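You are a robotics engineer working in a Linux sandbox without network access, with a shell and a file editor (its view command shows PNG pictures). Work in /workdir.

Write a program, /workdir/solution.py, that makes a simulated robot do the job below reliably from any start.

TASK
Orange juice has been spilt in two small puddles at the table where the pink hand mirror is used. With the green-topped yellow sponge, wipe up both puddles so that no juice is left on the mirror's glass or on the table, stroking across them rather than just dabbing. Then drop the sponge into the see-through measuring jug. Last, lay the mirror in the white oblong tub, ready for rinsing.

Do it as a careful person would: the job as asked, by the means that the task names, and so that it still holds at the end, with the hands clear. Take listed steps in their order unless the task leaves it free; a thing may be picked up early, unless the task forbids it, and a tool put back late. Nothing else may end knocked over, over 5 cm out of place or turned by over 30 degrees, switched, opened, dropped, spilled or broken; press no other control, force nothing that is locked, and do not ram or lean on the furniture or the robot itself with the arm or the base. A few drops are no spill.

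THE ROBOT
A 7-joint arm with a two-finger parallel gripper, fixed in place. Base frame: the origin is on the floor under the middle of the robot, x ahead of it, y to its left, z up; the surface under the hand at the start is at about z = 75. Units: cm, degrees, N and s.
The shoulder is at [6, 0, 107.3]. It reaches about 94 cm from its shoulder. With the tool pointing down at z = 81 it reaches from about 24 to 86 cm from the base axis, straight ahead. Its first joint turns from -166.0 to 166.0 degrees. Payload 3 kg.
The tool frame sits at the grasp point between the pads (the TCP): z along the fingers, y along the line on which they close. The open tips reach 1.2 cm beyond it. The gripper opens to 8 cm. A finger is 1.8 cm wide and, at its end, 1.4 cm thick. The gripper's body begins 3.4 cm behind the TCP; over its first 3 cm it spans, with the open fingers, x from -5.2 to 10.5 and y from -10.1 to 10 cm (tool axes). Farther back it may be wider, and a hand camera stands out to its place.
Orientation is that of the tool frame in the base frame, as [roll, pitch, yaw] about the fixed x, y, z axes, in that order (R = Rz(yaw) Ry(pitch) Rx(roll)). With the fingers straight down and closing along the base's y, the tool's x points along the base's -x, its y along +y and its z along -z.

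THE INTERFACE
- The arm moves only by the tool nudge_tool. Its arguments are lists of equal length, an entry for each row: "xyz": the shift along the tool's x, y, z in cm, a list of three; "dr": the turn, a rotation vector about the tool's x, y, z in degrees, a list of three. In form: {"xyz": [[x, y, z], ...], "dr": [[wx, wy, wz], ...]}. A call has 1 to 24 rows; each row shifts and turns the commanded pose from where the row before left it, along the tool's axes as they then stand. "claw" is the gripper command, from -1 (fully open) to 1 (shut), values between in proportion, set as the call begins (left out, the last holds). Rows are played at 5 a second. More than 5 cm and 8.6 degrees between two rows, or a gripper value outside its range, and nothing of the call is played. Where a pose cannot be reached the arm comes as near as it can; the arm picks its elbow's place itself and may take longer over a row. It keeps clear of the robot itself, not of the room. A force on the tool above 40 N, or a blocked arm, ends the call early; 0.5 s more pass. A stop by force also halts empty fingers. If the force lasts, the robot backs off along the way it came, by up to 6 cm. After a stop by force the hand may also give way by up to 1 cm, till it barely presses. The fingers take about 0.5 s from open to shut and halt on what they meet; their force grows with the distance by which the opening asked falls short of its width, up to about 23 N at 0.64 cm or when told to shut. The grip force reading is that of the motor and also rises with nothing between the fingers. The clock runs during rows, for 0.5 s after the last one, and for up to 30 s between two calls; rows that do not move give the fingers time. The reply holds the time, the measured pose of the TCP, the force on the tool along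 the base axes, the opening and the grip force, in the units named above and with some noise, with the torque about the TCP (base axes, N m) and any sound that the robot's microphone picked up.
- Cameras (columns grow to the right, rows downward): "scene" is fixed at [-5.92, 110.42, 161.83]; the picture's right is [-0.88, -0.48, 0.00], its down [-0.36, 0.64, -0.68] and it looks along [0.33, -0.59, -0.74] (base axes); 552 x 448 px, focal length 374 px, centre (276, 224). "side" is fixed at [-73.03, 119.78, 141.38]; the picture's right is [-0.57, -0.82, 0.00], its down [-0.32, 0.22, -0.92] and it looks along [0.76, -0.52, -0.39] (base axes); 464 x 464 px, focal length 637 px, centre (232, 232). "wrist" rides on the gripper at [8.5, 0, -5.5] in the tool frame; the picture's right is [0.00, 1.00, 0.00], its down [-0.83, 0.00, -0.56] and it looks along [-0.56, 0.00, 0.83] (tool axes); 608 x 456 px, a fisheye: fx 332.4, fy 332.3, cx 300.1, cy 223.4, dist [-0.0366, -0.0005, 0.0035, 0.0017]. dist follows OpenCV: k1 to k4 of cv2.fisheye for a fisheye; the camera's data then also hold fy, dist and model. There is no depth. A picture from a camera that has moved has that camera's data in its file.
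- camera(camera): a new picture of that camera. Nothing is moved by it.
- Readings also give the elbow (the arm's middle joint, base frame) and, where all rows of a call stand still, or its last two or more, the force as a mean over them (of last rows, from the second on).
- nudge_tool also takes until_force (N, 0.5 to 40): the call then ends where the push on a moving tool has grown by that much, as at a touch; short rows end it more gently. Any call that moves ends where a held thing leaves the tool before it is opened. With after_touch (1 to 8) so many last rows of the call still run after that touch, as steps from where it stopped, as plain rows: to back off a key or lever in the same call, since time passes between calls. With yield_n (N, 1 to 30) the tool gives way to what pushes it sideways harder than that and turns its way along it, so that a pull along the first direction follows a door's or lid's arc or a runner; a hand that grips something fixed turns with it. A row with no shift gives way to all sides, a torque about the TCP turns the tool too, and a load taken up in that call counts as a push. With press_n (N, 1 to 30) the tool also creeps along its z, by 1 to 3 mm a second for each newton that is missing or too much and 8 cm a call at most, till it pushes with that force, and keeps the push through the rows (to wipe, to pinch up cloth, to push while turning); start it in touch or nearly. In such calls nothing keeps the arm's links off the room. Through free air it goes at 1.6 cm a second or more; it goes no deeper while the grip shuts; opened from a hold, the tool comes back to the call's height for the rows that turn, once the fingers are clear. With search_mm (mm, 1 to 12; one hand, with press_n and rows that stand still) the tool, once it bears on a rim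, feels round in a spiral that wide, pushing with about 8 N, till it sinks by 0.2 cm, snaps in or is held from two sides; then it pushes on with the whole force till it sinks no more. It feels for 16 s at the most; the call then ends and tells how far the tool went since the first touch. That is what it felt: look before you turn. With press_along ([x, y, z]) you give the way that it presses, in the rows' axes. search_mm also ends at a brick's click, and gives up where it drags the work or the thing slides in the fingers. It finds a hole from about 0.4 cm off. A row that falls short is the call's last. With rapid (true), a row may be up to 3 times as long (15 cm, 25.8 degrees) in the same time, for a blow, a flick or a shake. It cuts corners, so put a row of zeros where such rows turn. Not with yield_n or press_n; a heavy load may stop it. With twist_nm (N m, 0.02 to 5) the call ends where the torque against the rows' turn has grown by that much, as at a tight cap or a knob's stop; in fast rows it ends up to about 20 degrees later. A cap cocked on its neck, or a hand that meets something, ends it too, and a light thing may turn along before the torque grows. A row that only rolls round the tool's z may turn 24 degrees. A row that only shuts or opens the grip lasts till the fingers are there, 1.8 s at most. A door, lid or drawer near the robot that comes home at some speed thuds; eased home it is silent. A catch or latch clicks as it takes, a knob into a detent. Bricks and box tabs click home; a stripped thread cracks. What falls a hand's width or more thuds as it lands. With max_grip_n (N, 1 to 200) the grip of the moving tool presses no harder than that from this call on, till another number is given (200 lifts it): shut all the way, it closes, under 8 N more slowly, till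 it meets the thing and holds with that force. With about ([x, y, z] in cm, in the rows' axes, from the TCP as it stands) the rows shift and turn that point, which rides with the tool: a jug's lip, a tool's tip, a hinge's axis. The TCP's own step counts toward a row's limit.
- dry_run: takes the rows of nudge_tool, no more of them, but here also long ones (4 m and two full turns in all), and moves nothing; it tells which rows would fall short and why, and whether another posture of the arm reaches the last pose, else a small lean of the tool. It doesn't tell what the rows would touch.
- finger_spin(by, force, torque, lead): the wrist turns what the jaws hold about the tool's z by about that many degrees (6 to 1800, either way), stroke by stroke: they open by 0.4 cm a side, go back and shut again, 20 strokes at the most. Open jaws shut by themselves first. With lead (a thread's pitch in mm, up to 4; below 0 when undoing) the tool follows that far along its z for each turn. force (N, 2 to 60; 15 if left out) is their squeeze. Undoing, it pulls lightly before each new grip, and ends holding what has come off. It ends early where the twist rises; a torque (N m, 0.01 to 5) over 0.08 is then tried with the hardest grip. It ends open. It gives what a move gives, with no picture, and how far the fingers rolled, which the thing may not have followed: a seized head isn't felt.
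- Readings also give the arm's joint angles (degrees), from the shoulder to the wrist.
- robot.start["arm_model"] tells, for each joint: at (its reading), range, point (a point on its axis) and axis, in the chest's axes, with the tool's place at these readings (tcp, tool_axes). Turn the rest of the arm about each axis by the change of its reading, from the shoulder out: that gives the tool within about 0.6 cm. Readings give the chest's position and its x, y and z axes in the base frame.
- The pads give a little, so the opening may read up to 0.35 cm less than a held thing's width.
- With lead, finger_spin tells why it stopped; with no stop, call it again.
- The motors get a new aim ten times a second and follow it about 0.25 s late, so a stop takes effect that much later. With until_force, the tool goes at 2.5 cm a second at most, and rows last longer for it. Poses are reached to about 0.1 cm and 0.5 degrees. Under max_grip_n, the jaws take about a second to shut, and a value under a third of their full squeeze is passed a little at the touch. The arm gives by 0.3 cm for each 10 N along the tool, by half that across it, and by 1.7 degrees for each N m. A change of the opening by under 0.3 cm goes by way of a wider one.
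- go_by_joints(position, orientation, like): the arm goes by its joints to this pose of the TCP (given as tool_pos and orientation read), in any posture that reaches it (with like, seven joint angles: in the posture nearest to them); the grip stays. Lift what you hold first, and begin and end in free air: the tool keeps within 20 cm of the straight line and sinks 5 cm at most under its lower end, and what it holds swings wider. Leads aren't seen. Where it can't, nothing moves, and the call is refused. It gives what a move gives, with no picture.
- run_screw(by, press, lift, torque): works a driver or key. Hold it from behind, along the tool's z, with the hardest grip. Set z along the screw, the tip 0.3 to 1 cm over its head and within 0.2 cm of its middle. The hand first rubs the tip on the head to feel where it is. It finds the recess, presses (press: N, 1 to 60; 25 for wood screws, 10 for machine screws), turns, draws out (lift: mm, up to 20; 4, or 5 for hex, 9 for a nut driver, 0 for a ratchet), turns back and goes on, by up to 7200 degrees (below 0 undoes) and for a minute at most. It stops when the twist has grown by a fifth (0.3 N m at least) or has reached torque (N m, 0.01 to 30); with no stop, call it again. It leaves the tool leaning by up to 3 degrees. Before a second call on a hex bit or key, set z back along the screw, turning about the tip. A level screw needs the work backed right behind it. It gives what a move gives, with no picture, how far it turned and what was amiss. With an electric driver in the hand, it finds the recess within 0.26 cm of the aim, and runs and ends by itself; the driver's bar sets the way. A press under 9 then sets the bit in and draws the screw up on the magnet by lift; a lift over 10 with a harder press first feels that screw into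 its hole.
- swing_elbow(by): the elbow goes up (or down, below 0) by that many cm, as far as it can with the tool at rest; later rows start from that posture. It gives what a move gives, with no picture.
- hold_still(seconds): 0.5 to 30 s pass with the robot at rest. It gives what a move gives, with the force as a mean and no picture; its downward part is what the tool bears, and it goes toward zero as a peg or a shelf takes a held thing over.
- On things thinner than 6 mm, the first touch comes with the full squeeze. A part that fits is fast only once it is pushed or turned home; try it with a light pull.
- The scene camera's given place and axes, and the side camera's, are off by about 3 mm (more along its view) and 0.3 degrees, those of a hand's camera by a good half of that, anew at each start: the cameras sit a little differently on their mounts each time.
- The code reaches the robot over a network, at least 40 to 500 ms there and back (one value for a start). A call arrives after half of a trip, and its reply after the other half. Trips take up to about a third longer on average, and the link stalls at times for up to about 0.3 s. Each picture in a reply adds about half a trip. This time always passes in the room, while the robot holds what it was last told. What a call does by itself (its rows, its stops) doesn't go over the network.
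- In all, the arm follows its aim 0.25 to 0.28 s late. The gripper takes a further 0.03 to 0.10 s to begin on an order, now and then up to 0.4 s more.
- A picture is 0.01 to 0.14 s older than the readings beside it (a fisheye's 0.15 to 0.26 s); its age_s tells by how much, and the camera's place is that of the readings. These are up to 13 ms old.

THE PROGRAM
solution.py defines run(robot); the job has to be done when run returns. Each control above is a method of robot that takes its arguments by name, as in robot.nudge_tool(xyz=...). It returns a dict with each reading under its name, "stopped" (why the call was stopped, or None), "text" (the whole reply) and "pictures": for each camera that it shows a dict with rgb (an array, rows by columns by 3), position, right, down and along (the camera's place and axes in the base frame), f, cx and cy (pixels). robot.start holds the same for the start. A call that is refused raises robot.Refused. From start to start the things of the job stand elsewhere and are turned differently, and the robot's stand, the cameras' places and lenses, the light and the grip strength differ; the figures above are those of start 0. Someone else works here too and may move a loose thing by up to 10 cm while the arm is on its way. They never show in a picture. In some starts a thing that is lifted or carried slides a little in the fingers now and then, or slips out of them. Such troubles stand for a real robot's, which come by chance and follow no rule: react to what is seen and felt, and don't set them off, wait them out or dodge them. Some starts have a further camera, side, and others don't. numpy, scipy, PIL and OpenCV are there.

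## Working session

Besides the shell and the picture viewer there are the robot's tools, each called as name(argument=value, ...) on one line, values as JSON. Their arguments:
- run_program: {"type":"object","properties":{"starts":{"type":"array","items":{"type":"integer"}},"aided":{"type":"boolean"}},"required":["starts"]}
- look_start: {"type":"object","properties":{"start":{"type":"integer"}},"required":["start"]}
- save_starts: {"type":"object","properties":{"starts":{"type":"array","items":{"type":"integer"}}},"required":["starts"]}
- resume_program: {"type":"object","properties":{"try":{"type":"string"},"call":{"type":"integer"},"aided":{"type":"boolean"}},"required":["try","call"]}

Start 0 reads:
t: 0.0
tool_pos: [37.94, 17.54, 120.67]
orientation: [-180.0, 0.0, -180.0]
ft_force: [-0.9, 0.1, 0.5]
torque: [-0.01, -0.03, 0.0]
gripper_width: 7.99
gripper_force: 0.1
joint angles: [24.3, -35.3, 3.4, 132.2, 1.9, 83.1, 26.8]
elbow: [-4.68, -4.41, 138.16]
chest position: [0.0, -0.01, 107.29]
chest axes: [[1.0, 0.0, 0.0], [0.0, 1.0, 0.0], [0.0, 0.0, 1.0]]
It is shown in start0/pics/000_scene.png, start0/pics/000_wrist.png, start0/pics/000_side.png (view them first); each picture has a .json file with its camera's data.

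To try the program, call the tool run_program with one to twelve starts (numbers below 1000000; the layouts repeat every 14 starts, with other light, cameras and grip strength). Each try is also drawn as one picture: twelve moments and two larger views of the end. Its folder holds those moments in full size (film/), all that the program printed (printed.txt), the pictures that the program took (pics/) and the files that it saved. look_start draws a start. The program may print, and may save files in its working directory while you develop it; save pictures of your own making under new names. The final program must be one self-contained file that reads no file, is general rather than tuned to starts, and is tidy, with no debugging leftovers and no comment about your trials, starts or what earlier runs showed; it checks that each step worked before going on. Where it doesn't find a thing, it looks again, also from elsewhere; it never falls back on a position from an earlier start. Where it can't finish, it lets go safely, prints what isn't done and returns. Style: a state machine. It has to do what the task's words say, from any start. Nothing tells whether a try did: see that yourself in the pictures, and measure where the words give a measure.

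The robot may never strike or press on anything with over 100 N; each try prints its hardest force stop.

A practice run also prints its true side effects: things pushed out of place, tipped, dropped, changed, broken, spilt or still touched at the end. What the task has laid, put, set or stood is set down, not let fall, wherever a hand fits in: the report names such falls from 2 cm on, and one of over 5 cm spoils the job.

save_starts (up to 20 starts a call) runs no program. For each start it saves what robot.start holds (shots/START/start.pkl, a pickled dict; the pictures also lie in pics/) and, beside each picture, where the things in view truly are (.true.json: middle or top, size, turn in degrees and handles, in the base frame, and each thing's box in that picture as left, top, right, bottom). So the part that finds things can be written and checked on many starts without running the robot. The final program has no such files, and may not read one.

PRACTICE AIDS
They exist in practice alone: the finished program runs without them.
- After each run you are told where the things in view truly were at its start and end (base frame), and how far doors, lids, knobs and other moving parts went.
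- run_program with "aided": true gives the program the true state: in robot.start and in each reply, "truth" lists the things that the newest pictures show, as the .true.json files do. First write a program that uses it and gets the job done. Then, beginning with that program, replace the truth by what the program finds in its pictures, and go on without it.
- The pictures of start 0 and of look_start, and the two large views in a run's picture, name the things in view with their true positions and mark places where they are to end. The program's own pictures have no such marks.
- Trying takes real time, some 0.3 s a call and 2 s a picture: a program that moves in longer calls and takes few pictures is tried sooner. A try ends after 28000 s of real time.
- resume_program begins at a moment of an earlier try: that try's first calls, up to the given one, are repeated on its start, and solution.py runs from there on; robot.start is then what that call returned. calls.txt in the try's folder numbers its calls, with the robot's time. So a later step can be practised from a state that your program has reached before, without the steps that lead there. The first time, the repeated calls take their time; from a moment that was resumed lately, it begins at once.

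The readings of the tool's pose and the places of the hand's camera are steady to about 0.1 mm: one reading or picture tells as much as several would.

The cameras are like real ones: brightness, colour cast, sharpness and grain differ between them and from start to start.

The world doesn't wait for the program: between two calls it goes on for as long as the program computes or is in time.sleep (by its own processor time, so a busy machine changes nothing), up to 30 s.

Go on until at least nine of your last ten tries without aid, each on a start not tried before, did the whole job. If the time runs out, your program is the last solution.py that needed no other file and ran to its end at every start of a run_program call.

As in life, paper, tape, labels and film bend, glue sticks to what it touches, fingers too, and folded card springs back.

```bash
cd /workdir; ls -laR . | head -50; cat start0/pics/*.json; nproc; python3 -c "import numpy, scipy, cv2, PIL; print(numpy.__version__, scipy.__version__, cv2.__version__, PIL.__version__)"
```

```text
.:
total 16
drwxr-xr-x  4 agent agent 4096 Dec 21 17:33 .
drwxr-xr-x 22 root  root  4096 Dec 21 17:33 ..
drwxr-xr-x  2 agent agent 4096 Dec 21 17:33 pics
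drwxr-xr-x  3 agent agent 4096 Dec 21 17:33 start0

./pics:
total 8
drwxr-xr-x 2 agent agent 4096 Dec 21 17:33 .
drwxr-xr-x 4 agent agent 4096 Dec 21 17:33 ..

./start0:
total 12
drwxr-xr-x 3 agent agent 4096 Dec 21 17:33 .
drwxr-xr-x 4 agent agent 4096 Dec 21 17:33 ..
drwxr-xr-x 2 agent agent 4096 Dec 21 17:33 pics

./start0/pics:
total 904
drwxr-xr-x 2 agent agent   4096 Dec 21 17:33 .
drwxr-xr-x 3 agent agent   4096 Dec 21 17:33 ..
-rw-r--r-- 1 agent agent    196 Jan  1  1970 000_scene.json
-rw-r--r-- 1 agent agent 327519 Jan  1  1970 000_scene.png
-rw-r--r-- 1 agent agent    199 Jan  1  1970 000_side.json
-rw-r--r-- 1 agent agent 265516 Jan  1  1970 000_side.png
-rw-r--r-- 1 agent agent    270 Jan  1  1970 000_wrist.json
-rw-r--r-- 1 agent agent 309054 Jan  1  1970 000_wrist.png
{"position": [-5.92, 110.42, 161.83], "right": [-0.8753, -0.4835, 0.0], "down": [-0.3562, 0.6448, -0.6763], "along": [0.327, -0.592, -0.7366], "f": 374.4, "cx": 276.0, "cy": 224.0, "age_s": 0.104}{"position": [-73.03, 119.78, 141.38], "right": [-0.5656, -0.8247, 0.0], "down": [-0.3187, 0.2186, -0.9223], "along": [0.7606, -0.5217, -0.3864], "f": 637.4, "cx": 232.0, "cy": 232.0, "age_s": 0.079}{"position": [29.35, 17.49, 126.23], "right": [0.0003, 1.0, 0.0006], "down": [0.8267, -0.0005, 0.5626], "along": [0.5626, 0.0003, -0.8267], "f": 332.4, "cx": 300.1, "cy": 223.4, "fy": 332.3, "dist": [-0.0366, -0.0005, 0.0035, 0.0017], "model": "fisheye", "age_s": 0.175}2
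2.3.5 1.16.1 4.12.0 12.3.0
```

View /workdir/start0/pics/000_scene.png

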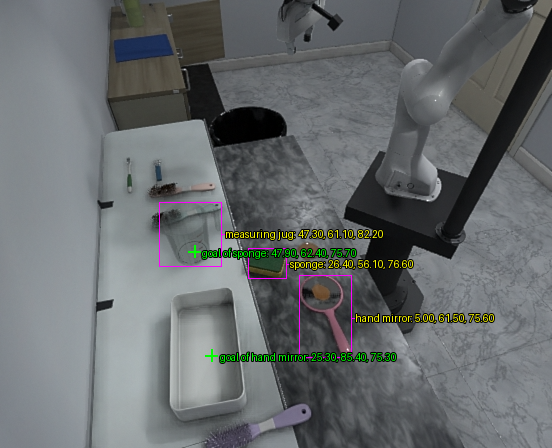

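View /workdir/start0/pics/000_wrist.png

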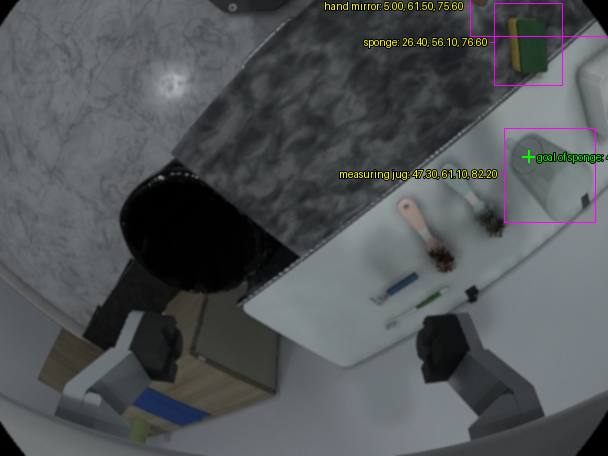

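View /workdir/start0/pics/000_side.png

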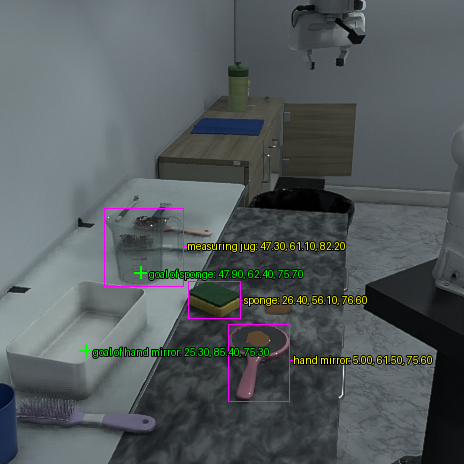

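save_starts(starts=[0,1,2,3,4,5,6,7,8,9,10,11,12,13])

```text
shots/0: start.pkl, pics/000_scene.true.json, pics/000_wrist.true.json, pics/000_side.true.json
shots/1: start.pkl, pics/000_scene.true.json, pics/000_wrist.true.json, pics/000_side.true.json
shots/2: start.pkl, pics/000_scene.true.json, pics/000_wrist.true.json, pics/000_side.true.json
shots/3: start.pkl, pics/000_scene.true.json, pics/000_wrist.true.json, pics/000_side.true.json
shots/4: start.pkl, pics/000_scene.true.json, pics/000_wrist.true.json, pics/000_side.true.json
shots/5: start.pkl, pics/000_scene.true.json, pics/000_wrist.true.json, pics/000_side.true.json
shots/6: start.pkl, pics/000_scene.true.json, pics/000_wrist.true.json, pics/000_side.true.json
shots/7: start.pkl, pics/000_scene.true.json, pics/000_wrist.true.json, pics/000_side.true.json
shots/8: start.pkl, pics/000_scene.true.json, pics/000_wrist.true.json, pics/000_side.true.json
shots/9: start.pkl, pics/000_scene.true.json, pics/000_wrist.true.json, pics/000_side.true.json
shots/10: start.pkl, pics/000_scene.true.json, pics/000_wrist.true.json, pics/000_side.true.json
shots/11: start.pkl, pics/000_scene.true.json, pics/000_wrist.true.json, pics/000_side.true.json
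shots/12: start.pkl, pics/000_scene.true.json, pics/000_wrist.true.json, pics/000_side.true.json
shots/13: start.pkl, pics/000_scene.true.json, pics/000_wrist.true.json, pics/000_side.true.json
```

```bash
cd /workdir; ls -R shots/0; cat shots/0/pics/000_scene.true.json; echo; python3 -c "
import pickle
s=pickle.load(open('shots/0/start.pkl','rb'))
for k,v in s.items():
    if k=='pictures':
        for c,p in v.items(): print(c,{a:(b if a!='rgb' else b.shape) for a,b in p.items()})
    else: print(k,v)
"
```

```text
shots/0:
pics
start.pkl

shots/0/pics:
000_scene.json
000_scene.png
000_scene.true.json
000_side.json
000_side.png
000_side.true.json
000_wrist.json
000_wrist.png
000_wrist.true.json
{"time_s": 0.0, "things": [{"name": "sponge", "centre": [26.4, 56.1, 76.6], "corners": [[30.0, 60.2, 75.3], [21.4, 57.9, 75.3], [22.9, 52.1, 76.7], [31.5, 54.4, 77.9]], "top_z": 78.2, "box": [248, 248, 286, 278]}, {"name": "measuring jug", "centre": [47.3, 61.1, 82.2], "size": [17.3, 12.0, 14.5], "yaw": -111.0, "tilt": 0, "foot_top_z": [75.0, 89.5], "handles": [[44.5, 53.6, 83.0]], "box": [159, 202, 221, 266]}, {"name": "hand mirror", "centre": [5.0, 61.5, 75.6], "size": [23.5, 11.5, 1.2], "yaw": -45.0, "tilt": 0, "foot_top_z": [75.0, 76.2], "handles": [[0.0, 66.5, 75.6]], "box": [299, 275, 351, 357]}, {"name": "soaking tub", "top": [25.3, 85.4, 75.3], "size": [25.0, 13.0], "yaw": 129.0}]}
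stopped None
text t: 0.0
tool_pos: [37.94, 17.54, 120.67]
orientation: [-180.0, 0.0, -180.0]
ft_force: [-0.9, 0.1, 0.5]
torque: [-0.01, -0.03, 0.0]
gripper_width: 7.99
gripper_force: 0.1
joint angles: [24.3, -35.3, 3.4, 132.2, 1.9, 83.1, 26.8]
elbow: [-4.68, -4.41, 138.16]
chest position: [0.0, -0.01, 107.29]
chest axes: [[1.0, 0.0, 0.0], [0.0, 1.0, 0.0], [0.0, 0.0, 1.0]]
t 0.0
tool_pos [37.94, 17.54, 120.67]
orientation [-180.0, 0.0, -180.0]
ft_force [-0.9, 0.1, 0.5]
torque [-0.01, -0.03, 0.0]
gripper_width 7.99
gripper_force 0.1
joint angles [24.3, -35.3, 3.4, 132.2, 1.9, 83.1, 26.8]
elbow [-4.68, -4.41, 138.16]
chest position [0.0, -0.01, 107.29]
chest axes [[1.0, 0.0, 0.0], [0.0, 1.0, 0.0], [0.0, 0.0, 1.0]]
scene {'position': array([ -5.92, 110.42, 161.83]), 'right': array([-0.8753, -0.4835,  0.    ]), 'down': array([-0.3562,  0.6448, -0.6763]), 'along': array([ 0.327 , -0.592 , -0.7366]), 'f': 374.4, 'cx': 276.0, 'cy': 224.0, 'age_s': 0.104, 'rgb': (448, 552, 3)}
wrist {'position': array([ 29.35,  17.49, 126.23]), 'right': array([3.e-04, 1.e+00, 6.e-04]), 'down': array([ 8.267e-01, -5.000e-04,  5.626e-01]), 'along': array([ 5.626e-01,  3.000e-04, -8.267e-01]), 'f': 332.4, 'cx': 300.1, 'cy': 223.4, 'fy': 332.3, 'dist': array([-0.0366, -0.0005,  0.0035,  0.0017]), 'model': 'fisheye', 'age_s': 0.175, 'rgb': (456, 608, 3)}
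side {'position': array([-73.03, 119.78, 141.38]), 'right': array([-0.5656, -0.8247,  0.    ]), 'down': array([-0.3187,  0.2186, -0.9223]), 'along': array([ 0.7606, -0.5217, -0.3864]), 'f': 637.4, 'cx': 232.0, 'cy': 232.0, 'age_s': 0.079, 'rgb': (464, 464, 3)}
arm_model {'at': [24.27, -35.27, 3.36, 132.18, 1.94, 83.05, 26.77], 'range': [[-164.0, 164.0], [-99.0, 99.0], [-164.0, 164.0], [6.0, 174.0], [-164.0, 164.0], [-33.0, 179.0], [-209.0, 119.0]], 'point': [[6.0, 0.0, 0.0], [6.0, 0.0, 0.0], [-10.64, -7.5, 25.8], [-4.7, -4.3, 30.55], [30.09, 13.57, 34.09], [30.09, 13.57, 34.09], [37.95, 17.54, 23.39]], 'axis': [[0.0, 0.0, 1.0], [-0.411, 0.9117, 0.0], [-0.5264, -0.2373, 0.8164], [-0.4538, 0.8904, -0.0338], [0.8863, 0.4471, -0.121], [-0.4504, 0.8928, -0.0001], [0.0001, -0.0001, -1.0]], 'slides': [False, False, False, False, False, False, False], 'tcp': [37.95, 17.54, 13.39], 'tool_axes': [[-1.0, -0.0001, -0.0001], [-0.0001, 1.0, -0.0001], [0.0001, -0.0001, -1.0]]}
```

```bash
cd /workdir; python3 -c "
import pickle,json,glob
for i in range(14):
    s=pickle.load(open(f'shots/{i}/start.pkl','rb'))
    print('==',i,s['tool_pos'],s['orientation'],s['chest position'] if 'chest position' in s else None)
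    for c,p in s['pictures'].items(): print('  ',c,p['rgb'].shape,p['position'],p['along'],p['f'])
    seen={}
    for f in glob.glob(f'shots/{i}/pics/*.true.json'):
        t=json.load(open(f))
        for o in (t if isinstance(t,list) else t['things']):
            seen[o['name']]={k:v for k,v in o.items() if k not in('box','name')}
    for k,v in seen.items(): print('    ',k,v)
"
```

```text
== 0 [37.94, 17.54, 120.67] [-180.0, 0.0, -180.0] [0.0, -0.01, 107.29]
   scene (448, 552, 3) [ -5.92 110.42 161.83] [ 0.327  -0.592  -0.7366] 374.4
   wrist (456, 608, 3) [ 29.35  17.49 126.23] [ 5.626e-01  3.000e-04 -8.267e-01] 332.4
   side (464, 464, 3) [-73.03 119.78 141.38] [ 0.7606 -0.5217 -0.3864] 637.4
     sponge {'centre': [26.4, 56.1, 76.6], 'corners': [[30.0, 60.2, 75.3], [21.4, 57.9, 75.3], [22.9, 52.1, 76.7], [31.5, 54.4, 77.9]], 'top_z': 78.2}
     measuring jug {'centre': [47.3, 61.1, 82.2], 'size': [17.3, 12.0, 14.5], 'yaw': -111.0, 'tilt': 0, 'foot_top_z': [75.0, 89.5], 'handles': [[44.5, 53.6, 83.0]]}
     hand mirror {'centre': [5.0, 61.5, 75.6], 'size': [23.5, 11.5, 1.2], 'yaw': -45.0, 'tilt': 0, 'foot_top_z': [75.0, 76.2], 'handles': [[0.0, 66.5, 75.6]]}
     soaking tub {'top': [25.3, 85.4, 75.3], 'size': [25.0, 13.0], 'yaw': 129.0}
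== 1 [28.35, 28.62, 118.73] [180.0, 0.0, -180.0] [0.0, 0.0, 107.3]
   scene (448, 552, 3) [ 84.24 -81.04 177.89] [-0.3029  0.6935 -0.6537] 615.4
   wrist (456, 608, 3) [ 19.75  28.54 124.25] [ 0.5624  0.0009 -0.8268] 332.4
   side (464, 464, 3) [ 87.16  83.52 132.71] [-0.4121 -0.7821 -0.4674] 450.6
     sponge {'centre': [54.6, 0.6, 76.6], 'corners': [[58.3, 4.5, 75.3], [52.5, 5.5, 76.7], [50.9, -3.3, 77.9], [56.7, -4.4, 76.7]], 'top_z': 78.2}
     measuring jug {'centre': [51.5, -17.1, 82.2], 'size': [17.3, 12.0, 14.5], 'yaw': 160.0, 'tilt': 0, 'foot_top_z': [75.0, 89.5], 'handles': [[43.9, -14.4, 83.0]]}
     hand mirror {'centre': [47.0, 30.0, 75.6], 'size': [23.5, 11.5, 1.2], 'yaw': -90.0, 'tilt': 0, 'foot_top_z': [75.0, 76.2], 'handles': [[47.0, 37.0, 75.6]]}
     soaking tub {'top': [72.2, 29.6, 75.3], 'size': [25.0, 13.0], 'yaw': 59.0}
== 2 [43.6, -21.62, 118.93] [-180.0, 0.0, -180.0] [0.01, 0.0, 107.3]
   scene (448, 552, 3) [ 69.24  83.78 165.34] [-0.1799 -0.7107 -0.6801] 469.9
   wrist (456, 608, 3) [ 35.16 -21.71 124.47] [ 5.628e-01 -5.000e-04 -8.265e-01] 332.4
   side (464, 464, 3) [ 54.82 -83.78 130.89] [-0.1231  0.9075 -0.4015] 386.6
     sponge {'centre': [57.4, 13.8, 76.6], 'corners': [[60.5, 9.3, 75.3], [60.3, 18.3, 75.3], [54.3, 18.2, 75.3], [54.5, 9.3, 76.7]], 'top_z': 78.2}
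     measuring jug {'centre': [41.8, -18.2, 82.2], 'size': [17.3, 12.0, 14.5], 'yaw': 6.0, 'tilt': 0, 'foot_top_z': [75.0, 89.5], 'handles': [[49.7, -17.4, 83.0]]}
     hand mirror {'centre': [42.0, 35.0, 75.6], 'size': [23.5, 11.5, 1.2], 'yaw': -90.0, 'tilt': 0, 'foot_top_z': [75.0, 76.2], 'handles': [[42.0, 42.0, 75.6]]}
     soaking tub {'top': [77.4, 20.1, 75.3], 'size': [25.0, 13.0], 'yaw': 42.0}
== 3 [19.44, 45.96, 115.4] [-180.0, 0.0, 180.0] [-0.01, 0.01, 107.29]
   scene (448, 552, 3) [112.49 -11.91 191.95] [-0.5788  0.3511 -0.736 ] 615.4
   wrist (456, 608, 3) [ 10.91  46.11 120.94] [ 5.627e-01  5.000e-04 -8.266e-01] 332.4
   side (464, 464, 3) [-59.34  40.95 124.66] [ 0.9259 -0.083  -0.3686] 467.2
     sponge {'centre': [30.8, 67.8, 76.6], 'corners': [[34.8, 71.4, 76.7], [29.0, 72.8, 75.3], [26.8, 64.1, 75.3], [32.6, 62.7, 75.3]], 'top_z': 78.2}
     measuring jug {'centre': [46.6, 16.4, 82.2], 'size': [17.3, 12.0, 14.5], 'yaw': -59.0, 'tilt': 0, 'foot_top_z': [75.0, 89.5], 'handles': [[50.8, 9.5, 83.0]]}
     hand mirror {'centre': [8.5, 58.0, 75.6], 'size': [23.5, 11.5, 1.2], 'yaw': -45.0, 'tilt': 0, 'foot_top_z': [75.0, 76.2], 'handles': [[3.5, 63.0, 75.6]]}
     soaking tub {'top': [54.8, 64.5, 75.3], 'size': [25.0, 13.0], 'yaw': -136.0}
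== 4 [32.26, 36.65, 118.31] [180.0, 0.0, -179.9] [-0.0, 0.0, 107.3]
   scene (448, 552, 3) [ 52.07 -26.93 152.14] [-0.219   0.7301 -0.6473] 577.9
   wrist (456, 608, 3) [ 23.66  36.6  123.81] [ 5.632e-01  3.000e-04 -8.263e-01] 332.4
   side (464, 464, 3) [-78.66  77.09 149.57] [ 0.8364 -0.2666 -0.479 ] 637.4
     sponge {'centre': [33.5, 39.2, 76.6], 'corners': [[34.7, 44.4, 75.3], [28.2, 38.3, 75.3], [32.3, 33.9, 75.3], [38.8, 40.1, 76.7]], 'top_z': 78.2}
     measuring jug {'centre': [54.7, 26.4, 82.2], 'size': [17.3, 12.0, 14.5], 'yaw': 143.0, 'tilt': 0, 'foot_top_z': [75.0, 89.5], 'handles': [[48.3, 31.2, 83.0]]}
     hand mirror {'centre': [8.5, 58.0, 75.6], 'size': [23.5, 11.5, 1.2], 'yaw': -45.0, 'tilt': 0, 'foot_top_z': [75.0, 76.2], 'handles': [[3.5, 63.0, 75.6]]}
     soaking tub {'top': [46.1, 69.2, 75.3], 'size': [25.0, 13.0], 'yaw': -47.0}
== 5 [51.18, 14.72, 115.4] [-180.0, 0.0, -180.0] [-0.0, 0.0, 107.31]
   scene (448, 552, 3) [ -9.08  71.09 143.23] [ 0.5554 -0.6087 -0.5665] 450.7
   wrist (456, 608, 3) [ 42.75  14.59 120.93] [ 5.624e-01  3.000e-04 -8.268e-01] 332.4
   side (464, 464, 3) [  7.63 170.08 163.48] [ 0.2424 -0.8767 -0.4154] 637.4
     sponge {'centre': [55.4, 32.6, 76.6], 'corners': [[60.3, 34.8, 76.7], [51.5, 36.3, 77.9], [50.5, 30.4, 75.3], [59.3, 28.9, 75.3]], 'top_z': 78.2}
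     measuring jug {'centre': [48.8, 3.0, 82.2], 'size': [17.3, 12.0, 14.5], 'yaw': -34.0, 'tilt': 0, 'foot_top_z': [75.0, 89.5], 'handles': [[55.5, -1.5, 83.0]]}
     hand mirror {'centre': [42.0, 40.0, 75.6], 'size': [23.5, 11.5, 1.2], 'yaw': -90.0, 'tilt': 0, 'foot_top_z': [75.0, 76.2], 'handles': [[42.0, 47.0, 75.6]]}
     soaking tub {'top': [84.1, 20.8, 75.3], 'size': [25.0, 13.0], 'yaw': 152.0}
== 6 [53.25, -8.25, 115.54] [180.0, 0.0, -180.0] [0.0, 0.02, 107.29]
   scene (448, 552, 3) [ 77.22  90.82 164.25] [-0.1945 -0.7133 -0.6734] 448.6
   wrist (456, 608, 3) [ 44.83  -8.32 121.06] [ 5.618e-01 -6.000e-04 -8.273e-01] 332.4
   side (464, 464, 3) [ 75.49 -80.69 133.65] [-0.3091  0.8818 -0.3563] 352.6
     sponge {'centre': [55.5, 21.7, 76.6], 'corners': [[59.5, 18.1, 75.3], [57.2, 26.8, 77.9], [51.5, 25.3, 75.3], [53.8, 16.6, 75.3]], 'top_z': 78.2}
     measuring jug {'centre': [34.9, -11.0, 82.2], 'size': [17.3, 12.0, 14.5], 'yaw': -16.0, 'tilt': 0, 'foot_top_z': [75.0, 89.5], 'handles': [[42.6, -13.2, 83.0]]}
     hand mirror {'centre': [40.7, 36.2, 75.6], 'size': [23.5, 11.5, 1.2], 'yaw': 94.0, 'tilt': 0, 'foot_top_z': [75.0, 76.2], 'handles': [[41.2, 29.2, 75.6]]}
     soaking tub {'top': [86.3, 32.5, 75.3], 'size': [25.0, 13.0], 'yaw': 66.0}
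     flat hair tangle {'centre': [76.7, -9.5, 78.2], 'corners': [[76.9, -10.9, 78.0], [76.9, -8.5, 78.2], [76.3, -8.2, 78.1], [76.4, -10.9, 77.9]], 'top_z': 78.6}
     mint hairbrush {'centre': [72.6, -9.8, 76.4], 'size': [22.4, 4.8, 2.9], 'yaw': 6.0, 'tilt': 0, 'foot_top_z': [75.0, 77.9]}
== 7 [2.19, 40.02, 117.77] [180.0, 0.0, 180.0] [0.0, -0.0, 107.3]
   scene (448, 552, 3) [ 52.82 -22.02 154.63] [-0.242   0.7136 -0.6574] 573.6
   wrist (456, 608, 3) [ -6.32  40.15 123.28] [ 5.623e-01  6.000e-04 -8.269e-01] 332.4
   side (464, 464, 3) [-92.99  95.56 122.46] [ 0.8889 -0.3894 -0.2413] 637.4
     sponge {'centre': [31.4, 56.3, 76.6], 'corners': [[36.5, 58.0, 75.3], [27.9, 60.4, 75.3], [26.3, 54.6, 75.3], [34.9, 52.2, 77.9]], 'top_z': 78.2}
     measuring jug {'centre': [32.8, 28.8, 82.2], 'size': [17.3, 12.0, 14.5], 'yaw': 151.0, 'tilt': 0, 'foot_top_z': [75.0, 89.5], 'handles': [[25.8, 32.7, 83.0]]}
     hand mirror {'centre': [8.5, 58.0, 75.6], 'size': [23.5, 11.5, 1.2], 'yaw': -45.0, 'tilt': 0, 'foot_top_z': [75.0, 76.2], 'handles': [[3.5, 63.0, 75.6]]}
     soaking tub {'top': [49.0, 72.2, 75.3], 'size': [25.0, 13.0], 'yaw': -85.0}
== 8 [39.42, -14.79, 111.93] [-180.0, 0.0, 180.0] [-0.02, -0.01, 107.29]
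   scene (448, 552, 3) [  2.84  80.63 141.89] [ 0.4566 -0.7021 -0.5464] 455.1
   wrist (456, 608, 3) [ 31.03 -14.8  117.44] [ 5.611e-01  1.000e-04 -8.278e-01] 332.4
   side (464, 464, 3) [-78.98 116.17 127.34] [ 0.7687 -0.6089 -0.1955] 637.4
     sponge {'centre': [53.4, 15.6, 76.6], 'corners': [[58.6, 17.1, 75.3], [50.0, 19.8, 76.7], [48.2, 14.1, 75.3], [56.8, 11.4, 75.3]], 'top_z': 78.2}
     measuring jug {'centre': [43.0, -4.1, 82.2], 'size': [17.3, 12.0, 14.5], 'yaw': -177.0, 'tilt': 0, 'foot_top_z': [75.0, 89.5], 'handles': [[35.0, -4.5, 83.0]]}
     hand mirror {'centre': [42.0, 35.0, 75.6], 'size': [23.5, 11.5, 1.2], 'yaw': -90.0, 'tilt': 0, 'foot_top_z': [75.0, 76.2], 'handles': [[42.0, 42.1, 75.6]]}
     soaking tub {'top': [69.0, 37.0, 75.3], 'size': [25.0, 13.0], 'yaw': -158.0}
== 9 [32.54, 33.23, 119.59] [180.0, 0.0, 180.0] [-0.0, -0.01, 107.31]
   scene (448, 552, 3) [ 75.48 -22.61 144.86] [-0.4114  0.6996 -0.5842] 519.6
   wrist (456, 608, 3) [ 23.94  33.24 125.12] [ 5.625e-01 -3.000e-04 -8.268e-01] 332.4
   side (464, 464, 3) [-22.24 122.9  112.13] [ 0.5649 -0.7938 -0.2251] 467.3
     sponge {'centre': [26.1, 66.4, 76.6], 'corners': [[25.3, 71.7, 76.7], [20.9, 67.7, 75.3], [26.9, 61.1, 75.3], [31.3, 65.1, 75.3]], 'top_z': 78.2}
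     measuring jug {'centre': [50.8, 27.1, 82.2], 'size': [17.3, 12.0, 14.5], 'yaw': 108.0, 'tilt': 0, 'foot_top_z': [75.0, 89.5], 'handles': [[48.4, 34.7, 83.0]]}
     hand mirror {'centre': [8.5, 58.0, 75.6], 'size': [23.5, 11.5, 1.2], 'yaw': -45.0, 'tilt': 0, 'foot_top_z': [75.0, 76.2], 'handles': [[3.5, 63.0, 75.6]]}
     soaking tub {'top': [55.9, 71.3, 75.3], 'size': [25.0, 13.0], 'yaw': 112.0}
== 10 [25.14, 48.84, 118.35] [180.0, 0.0, -180.0] [0.0, -0.0, 107.3]
   scene (448, 552, 3) [ 68.55 -53.94 173.73] [-0.3014  0.6228 -0.722 ] 467.1
   wrist (456, 608, 3) [ 16.54  48.86 123.85] [ 0.5624  0.0017 -0.8268] 332.4
   side (464, 464, 3) [ 74.62 106.18 130.58] [-0.3082 -0.8813 -0.3581] 465.9
     sponge {'centre': [54.8, 21.8, 76.6], 'corners': [[60.1, 22.7, 75.3], [56.0, 27.0, 76.7], [49.5, 20.9, 77.9], [53.6, 16.5, 76.7]], 'top_z': 78.2}
     measuring jug {'centre': [37.5, -14.5, 82.2], 'size': [17.3, 12.0, 14.5], 'yaw': 98.0, 'tilt': 0, 'foot_top_z': [75.0, 89.5], 'handles': [[36.4, -6.5, 83.0]]}
     hand mirror {'centre': [42.0, 35.0, 75.6], 'size': [23.5, 11.5, 1.2], 'yaw': -90.0, 'tilt': 0, 'foot_top_z': [75.0, 76.2], 'handles': [[42.0, 42.0, 75.6]]}
     soaking tub {'top': [78.8, 18.9, 75.3], 'size': [25.0, 13.0], 'yaw': -7.0}
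== 11 [-2.67, 38.7, 113.51] [180.0, 0.0, 180.0] [-0.0, 0.0, 107.28]
   scene (448, 552, 3) [100.57  -3.48 149.08] [-0.7322  0.3599 -0.5782] 472.1
   wrist (456, 608, 3) [-11.1   38.63 119.04] [ 0.5619  0.002  -0.8272] 332.4
   side (464, 464, 3) [ 49.48 -44.42 135.84] [-0.1865  0.8525 -0.4884] 511.8
     sponge {'centre': [35.9, 68.0, 76.6], 'corners': [[37.4, 73.1, 75.3], [30.5, 67.4, 76.7], [34.3, 62.8, 75.3], [41.2, 68.5, 75.3]], 'top_z': 78.2}
     measuring jug {'centre': [41.9, 15.4, 82.2], 'size': [17.3, 12.0, 14.5], 'yaw': -163.0, 'tilt': 0, 'foot_top_z': [75.0, 89.5], 'handles': [[34.2, 13.1, 83.0]]}
     hand mirror {'centre': [12.0, 54.4, 75.6], 'size': [23.5, 11.5, 1.2], 'yaw': -45.0, 'tilt': 0, 'foot_top_z': [75.0, 76.2], 'handles': [[7.0, 59.4, 75.6]]}
     soaking tub {'top': [52.2, 55.0, 75.3], 'size': [25.0, 13.0], 'yaw': 62.0}
== 12 [30.72, 46.8, 110.94] [-180.0, 0.0, 180.0] [-0.0, 0.02, 107.3]
   scene (448, 552, 3) [-52.54  75.54 150.05] [ 0.7476 -0.2794 -0.6025] 468.4
   wrist (456, 608, 3) [ 22.29  46.82 116.45] [ 0.5629  0.0009 -0.8264] 332.4
   side (464, 464, 3) [111.34   8.24 124.45] [-0.8738  0.4032 -0.2718] 369.3
     sponge {'centre': [32.2, 60.2, 76.6], 'corners': [[31.7, 65.6, 75.3], [27.0, 61.8, 75.3], [32.6, 54.8, 77.9], [37.3, 58.6, 75.3]], 'top_z': 78.2}
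     measuring jug {'centre': [32.6, 30.0, 82.2], 'size': [17.3, 12.0, 14.5], 'yaw': 43.0, 'tilt': 0, 'foot_top_z': [75.0, 89.5], 'handles': [[38.5, 35.5, 83.0]]}
     hand mirror {'centre': [4.3, 63.0, 75.6], 'size': [23.5, 11.5, 1.2], 'yaw': 40.0, 'tilt': 0, 'foot_top_z': [75.0, 76.2], 'handles': [[-1.1, 58.5, 75.6]]}
     soaking tub {'top': [41.4, 82.0, 75.3], 'size': [25.0, 13.0], 'yaw': -136.0}
== 13 [32.78, 26.27, 116.3] [180.0, 0.0, -180.0] [-0.0, 0.0, 107.28]
   scene (448, 552, 3) [ 63.35 -24.   148.33] [-0.3703  0.6884 -0.6236] 571.1
   wrist (456, 608, 3) [ 24.24  26.4  121.82] [ 0.5616  0.001  -0.8274] 332.4
   side (464, 464, 3) [-25.23 116.58 133.56] [ 0.5293 -0.7189 -0.4505] 529.9
     sponge {'centre': [30.9, 53.4, 76.6], 'corners': [[31.6, 58.7, 75.3], [26.2, 56.1, 76.7], [30.2, 48.1, 77.9], [35.5, 50.7, 75.3]], 'top_z': 78.2}
     measuring jug {'centre': [38.4, 23.6, 82.2], 'size': [17.3, 12.0, 14.5], 'yaw': -79.0, 'tilt': 0, 'foot_top_z': [75.0, 89.5], 'handles': [[39.9, 15.7, 83.0]]}
     hand mirror {'centre': [9.3, 59.3, 75.6], 'size': [23.5, 11.5, 1.2], 'yaw': 146.0, 'tilt': 0, 'foot_top_z': [75.0, 76.2], 'handles': [[15.1, 55.3, 75.6]]}
     soaking tub {'top': [46.1, 66.2, 75.3], 'size': [25.0, 13.0], 'yaw': -62.0}
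```

```bash
cd /workdir; mkdir -p tmp; cat > tmp/mont.py <<'E'
import pickle,numpy as np,cv2,sys
def row(i):
    s=pickle.load(open(f'shots/{i}/start.pkl','rb'))
    ims=[]
    for c in ('scene','wrist','side'):
        im=np.zeros((464,610,3),np.uint8)
        if c in s['pictures']:
            p=s['pictures'][c]['rgb']; im[:p.shape[0],:p.shape[1]]=p[...,::-1]
        cv2.putText(im,f'{i} {c}',(5,20),0,0.7,(0,255,255),2)
        ims.append(im)
    return np.hstack(ims)
for k,g in enumerate([(1,2,3),(4,5,6),(7,8,9),(10,11,12),(13,0)]):
    cv2.imwrite(f'tmp/m{k}.png',np.vstack([row(i) for i in g]))
E
python3 tmp/mont.py
```

```text
(no output)
```

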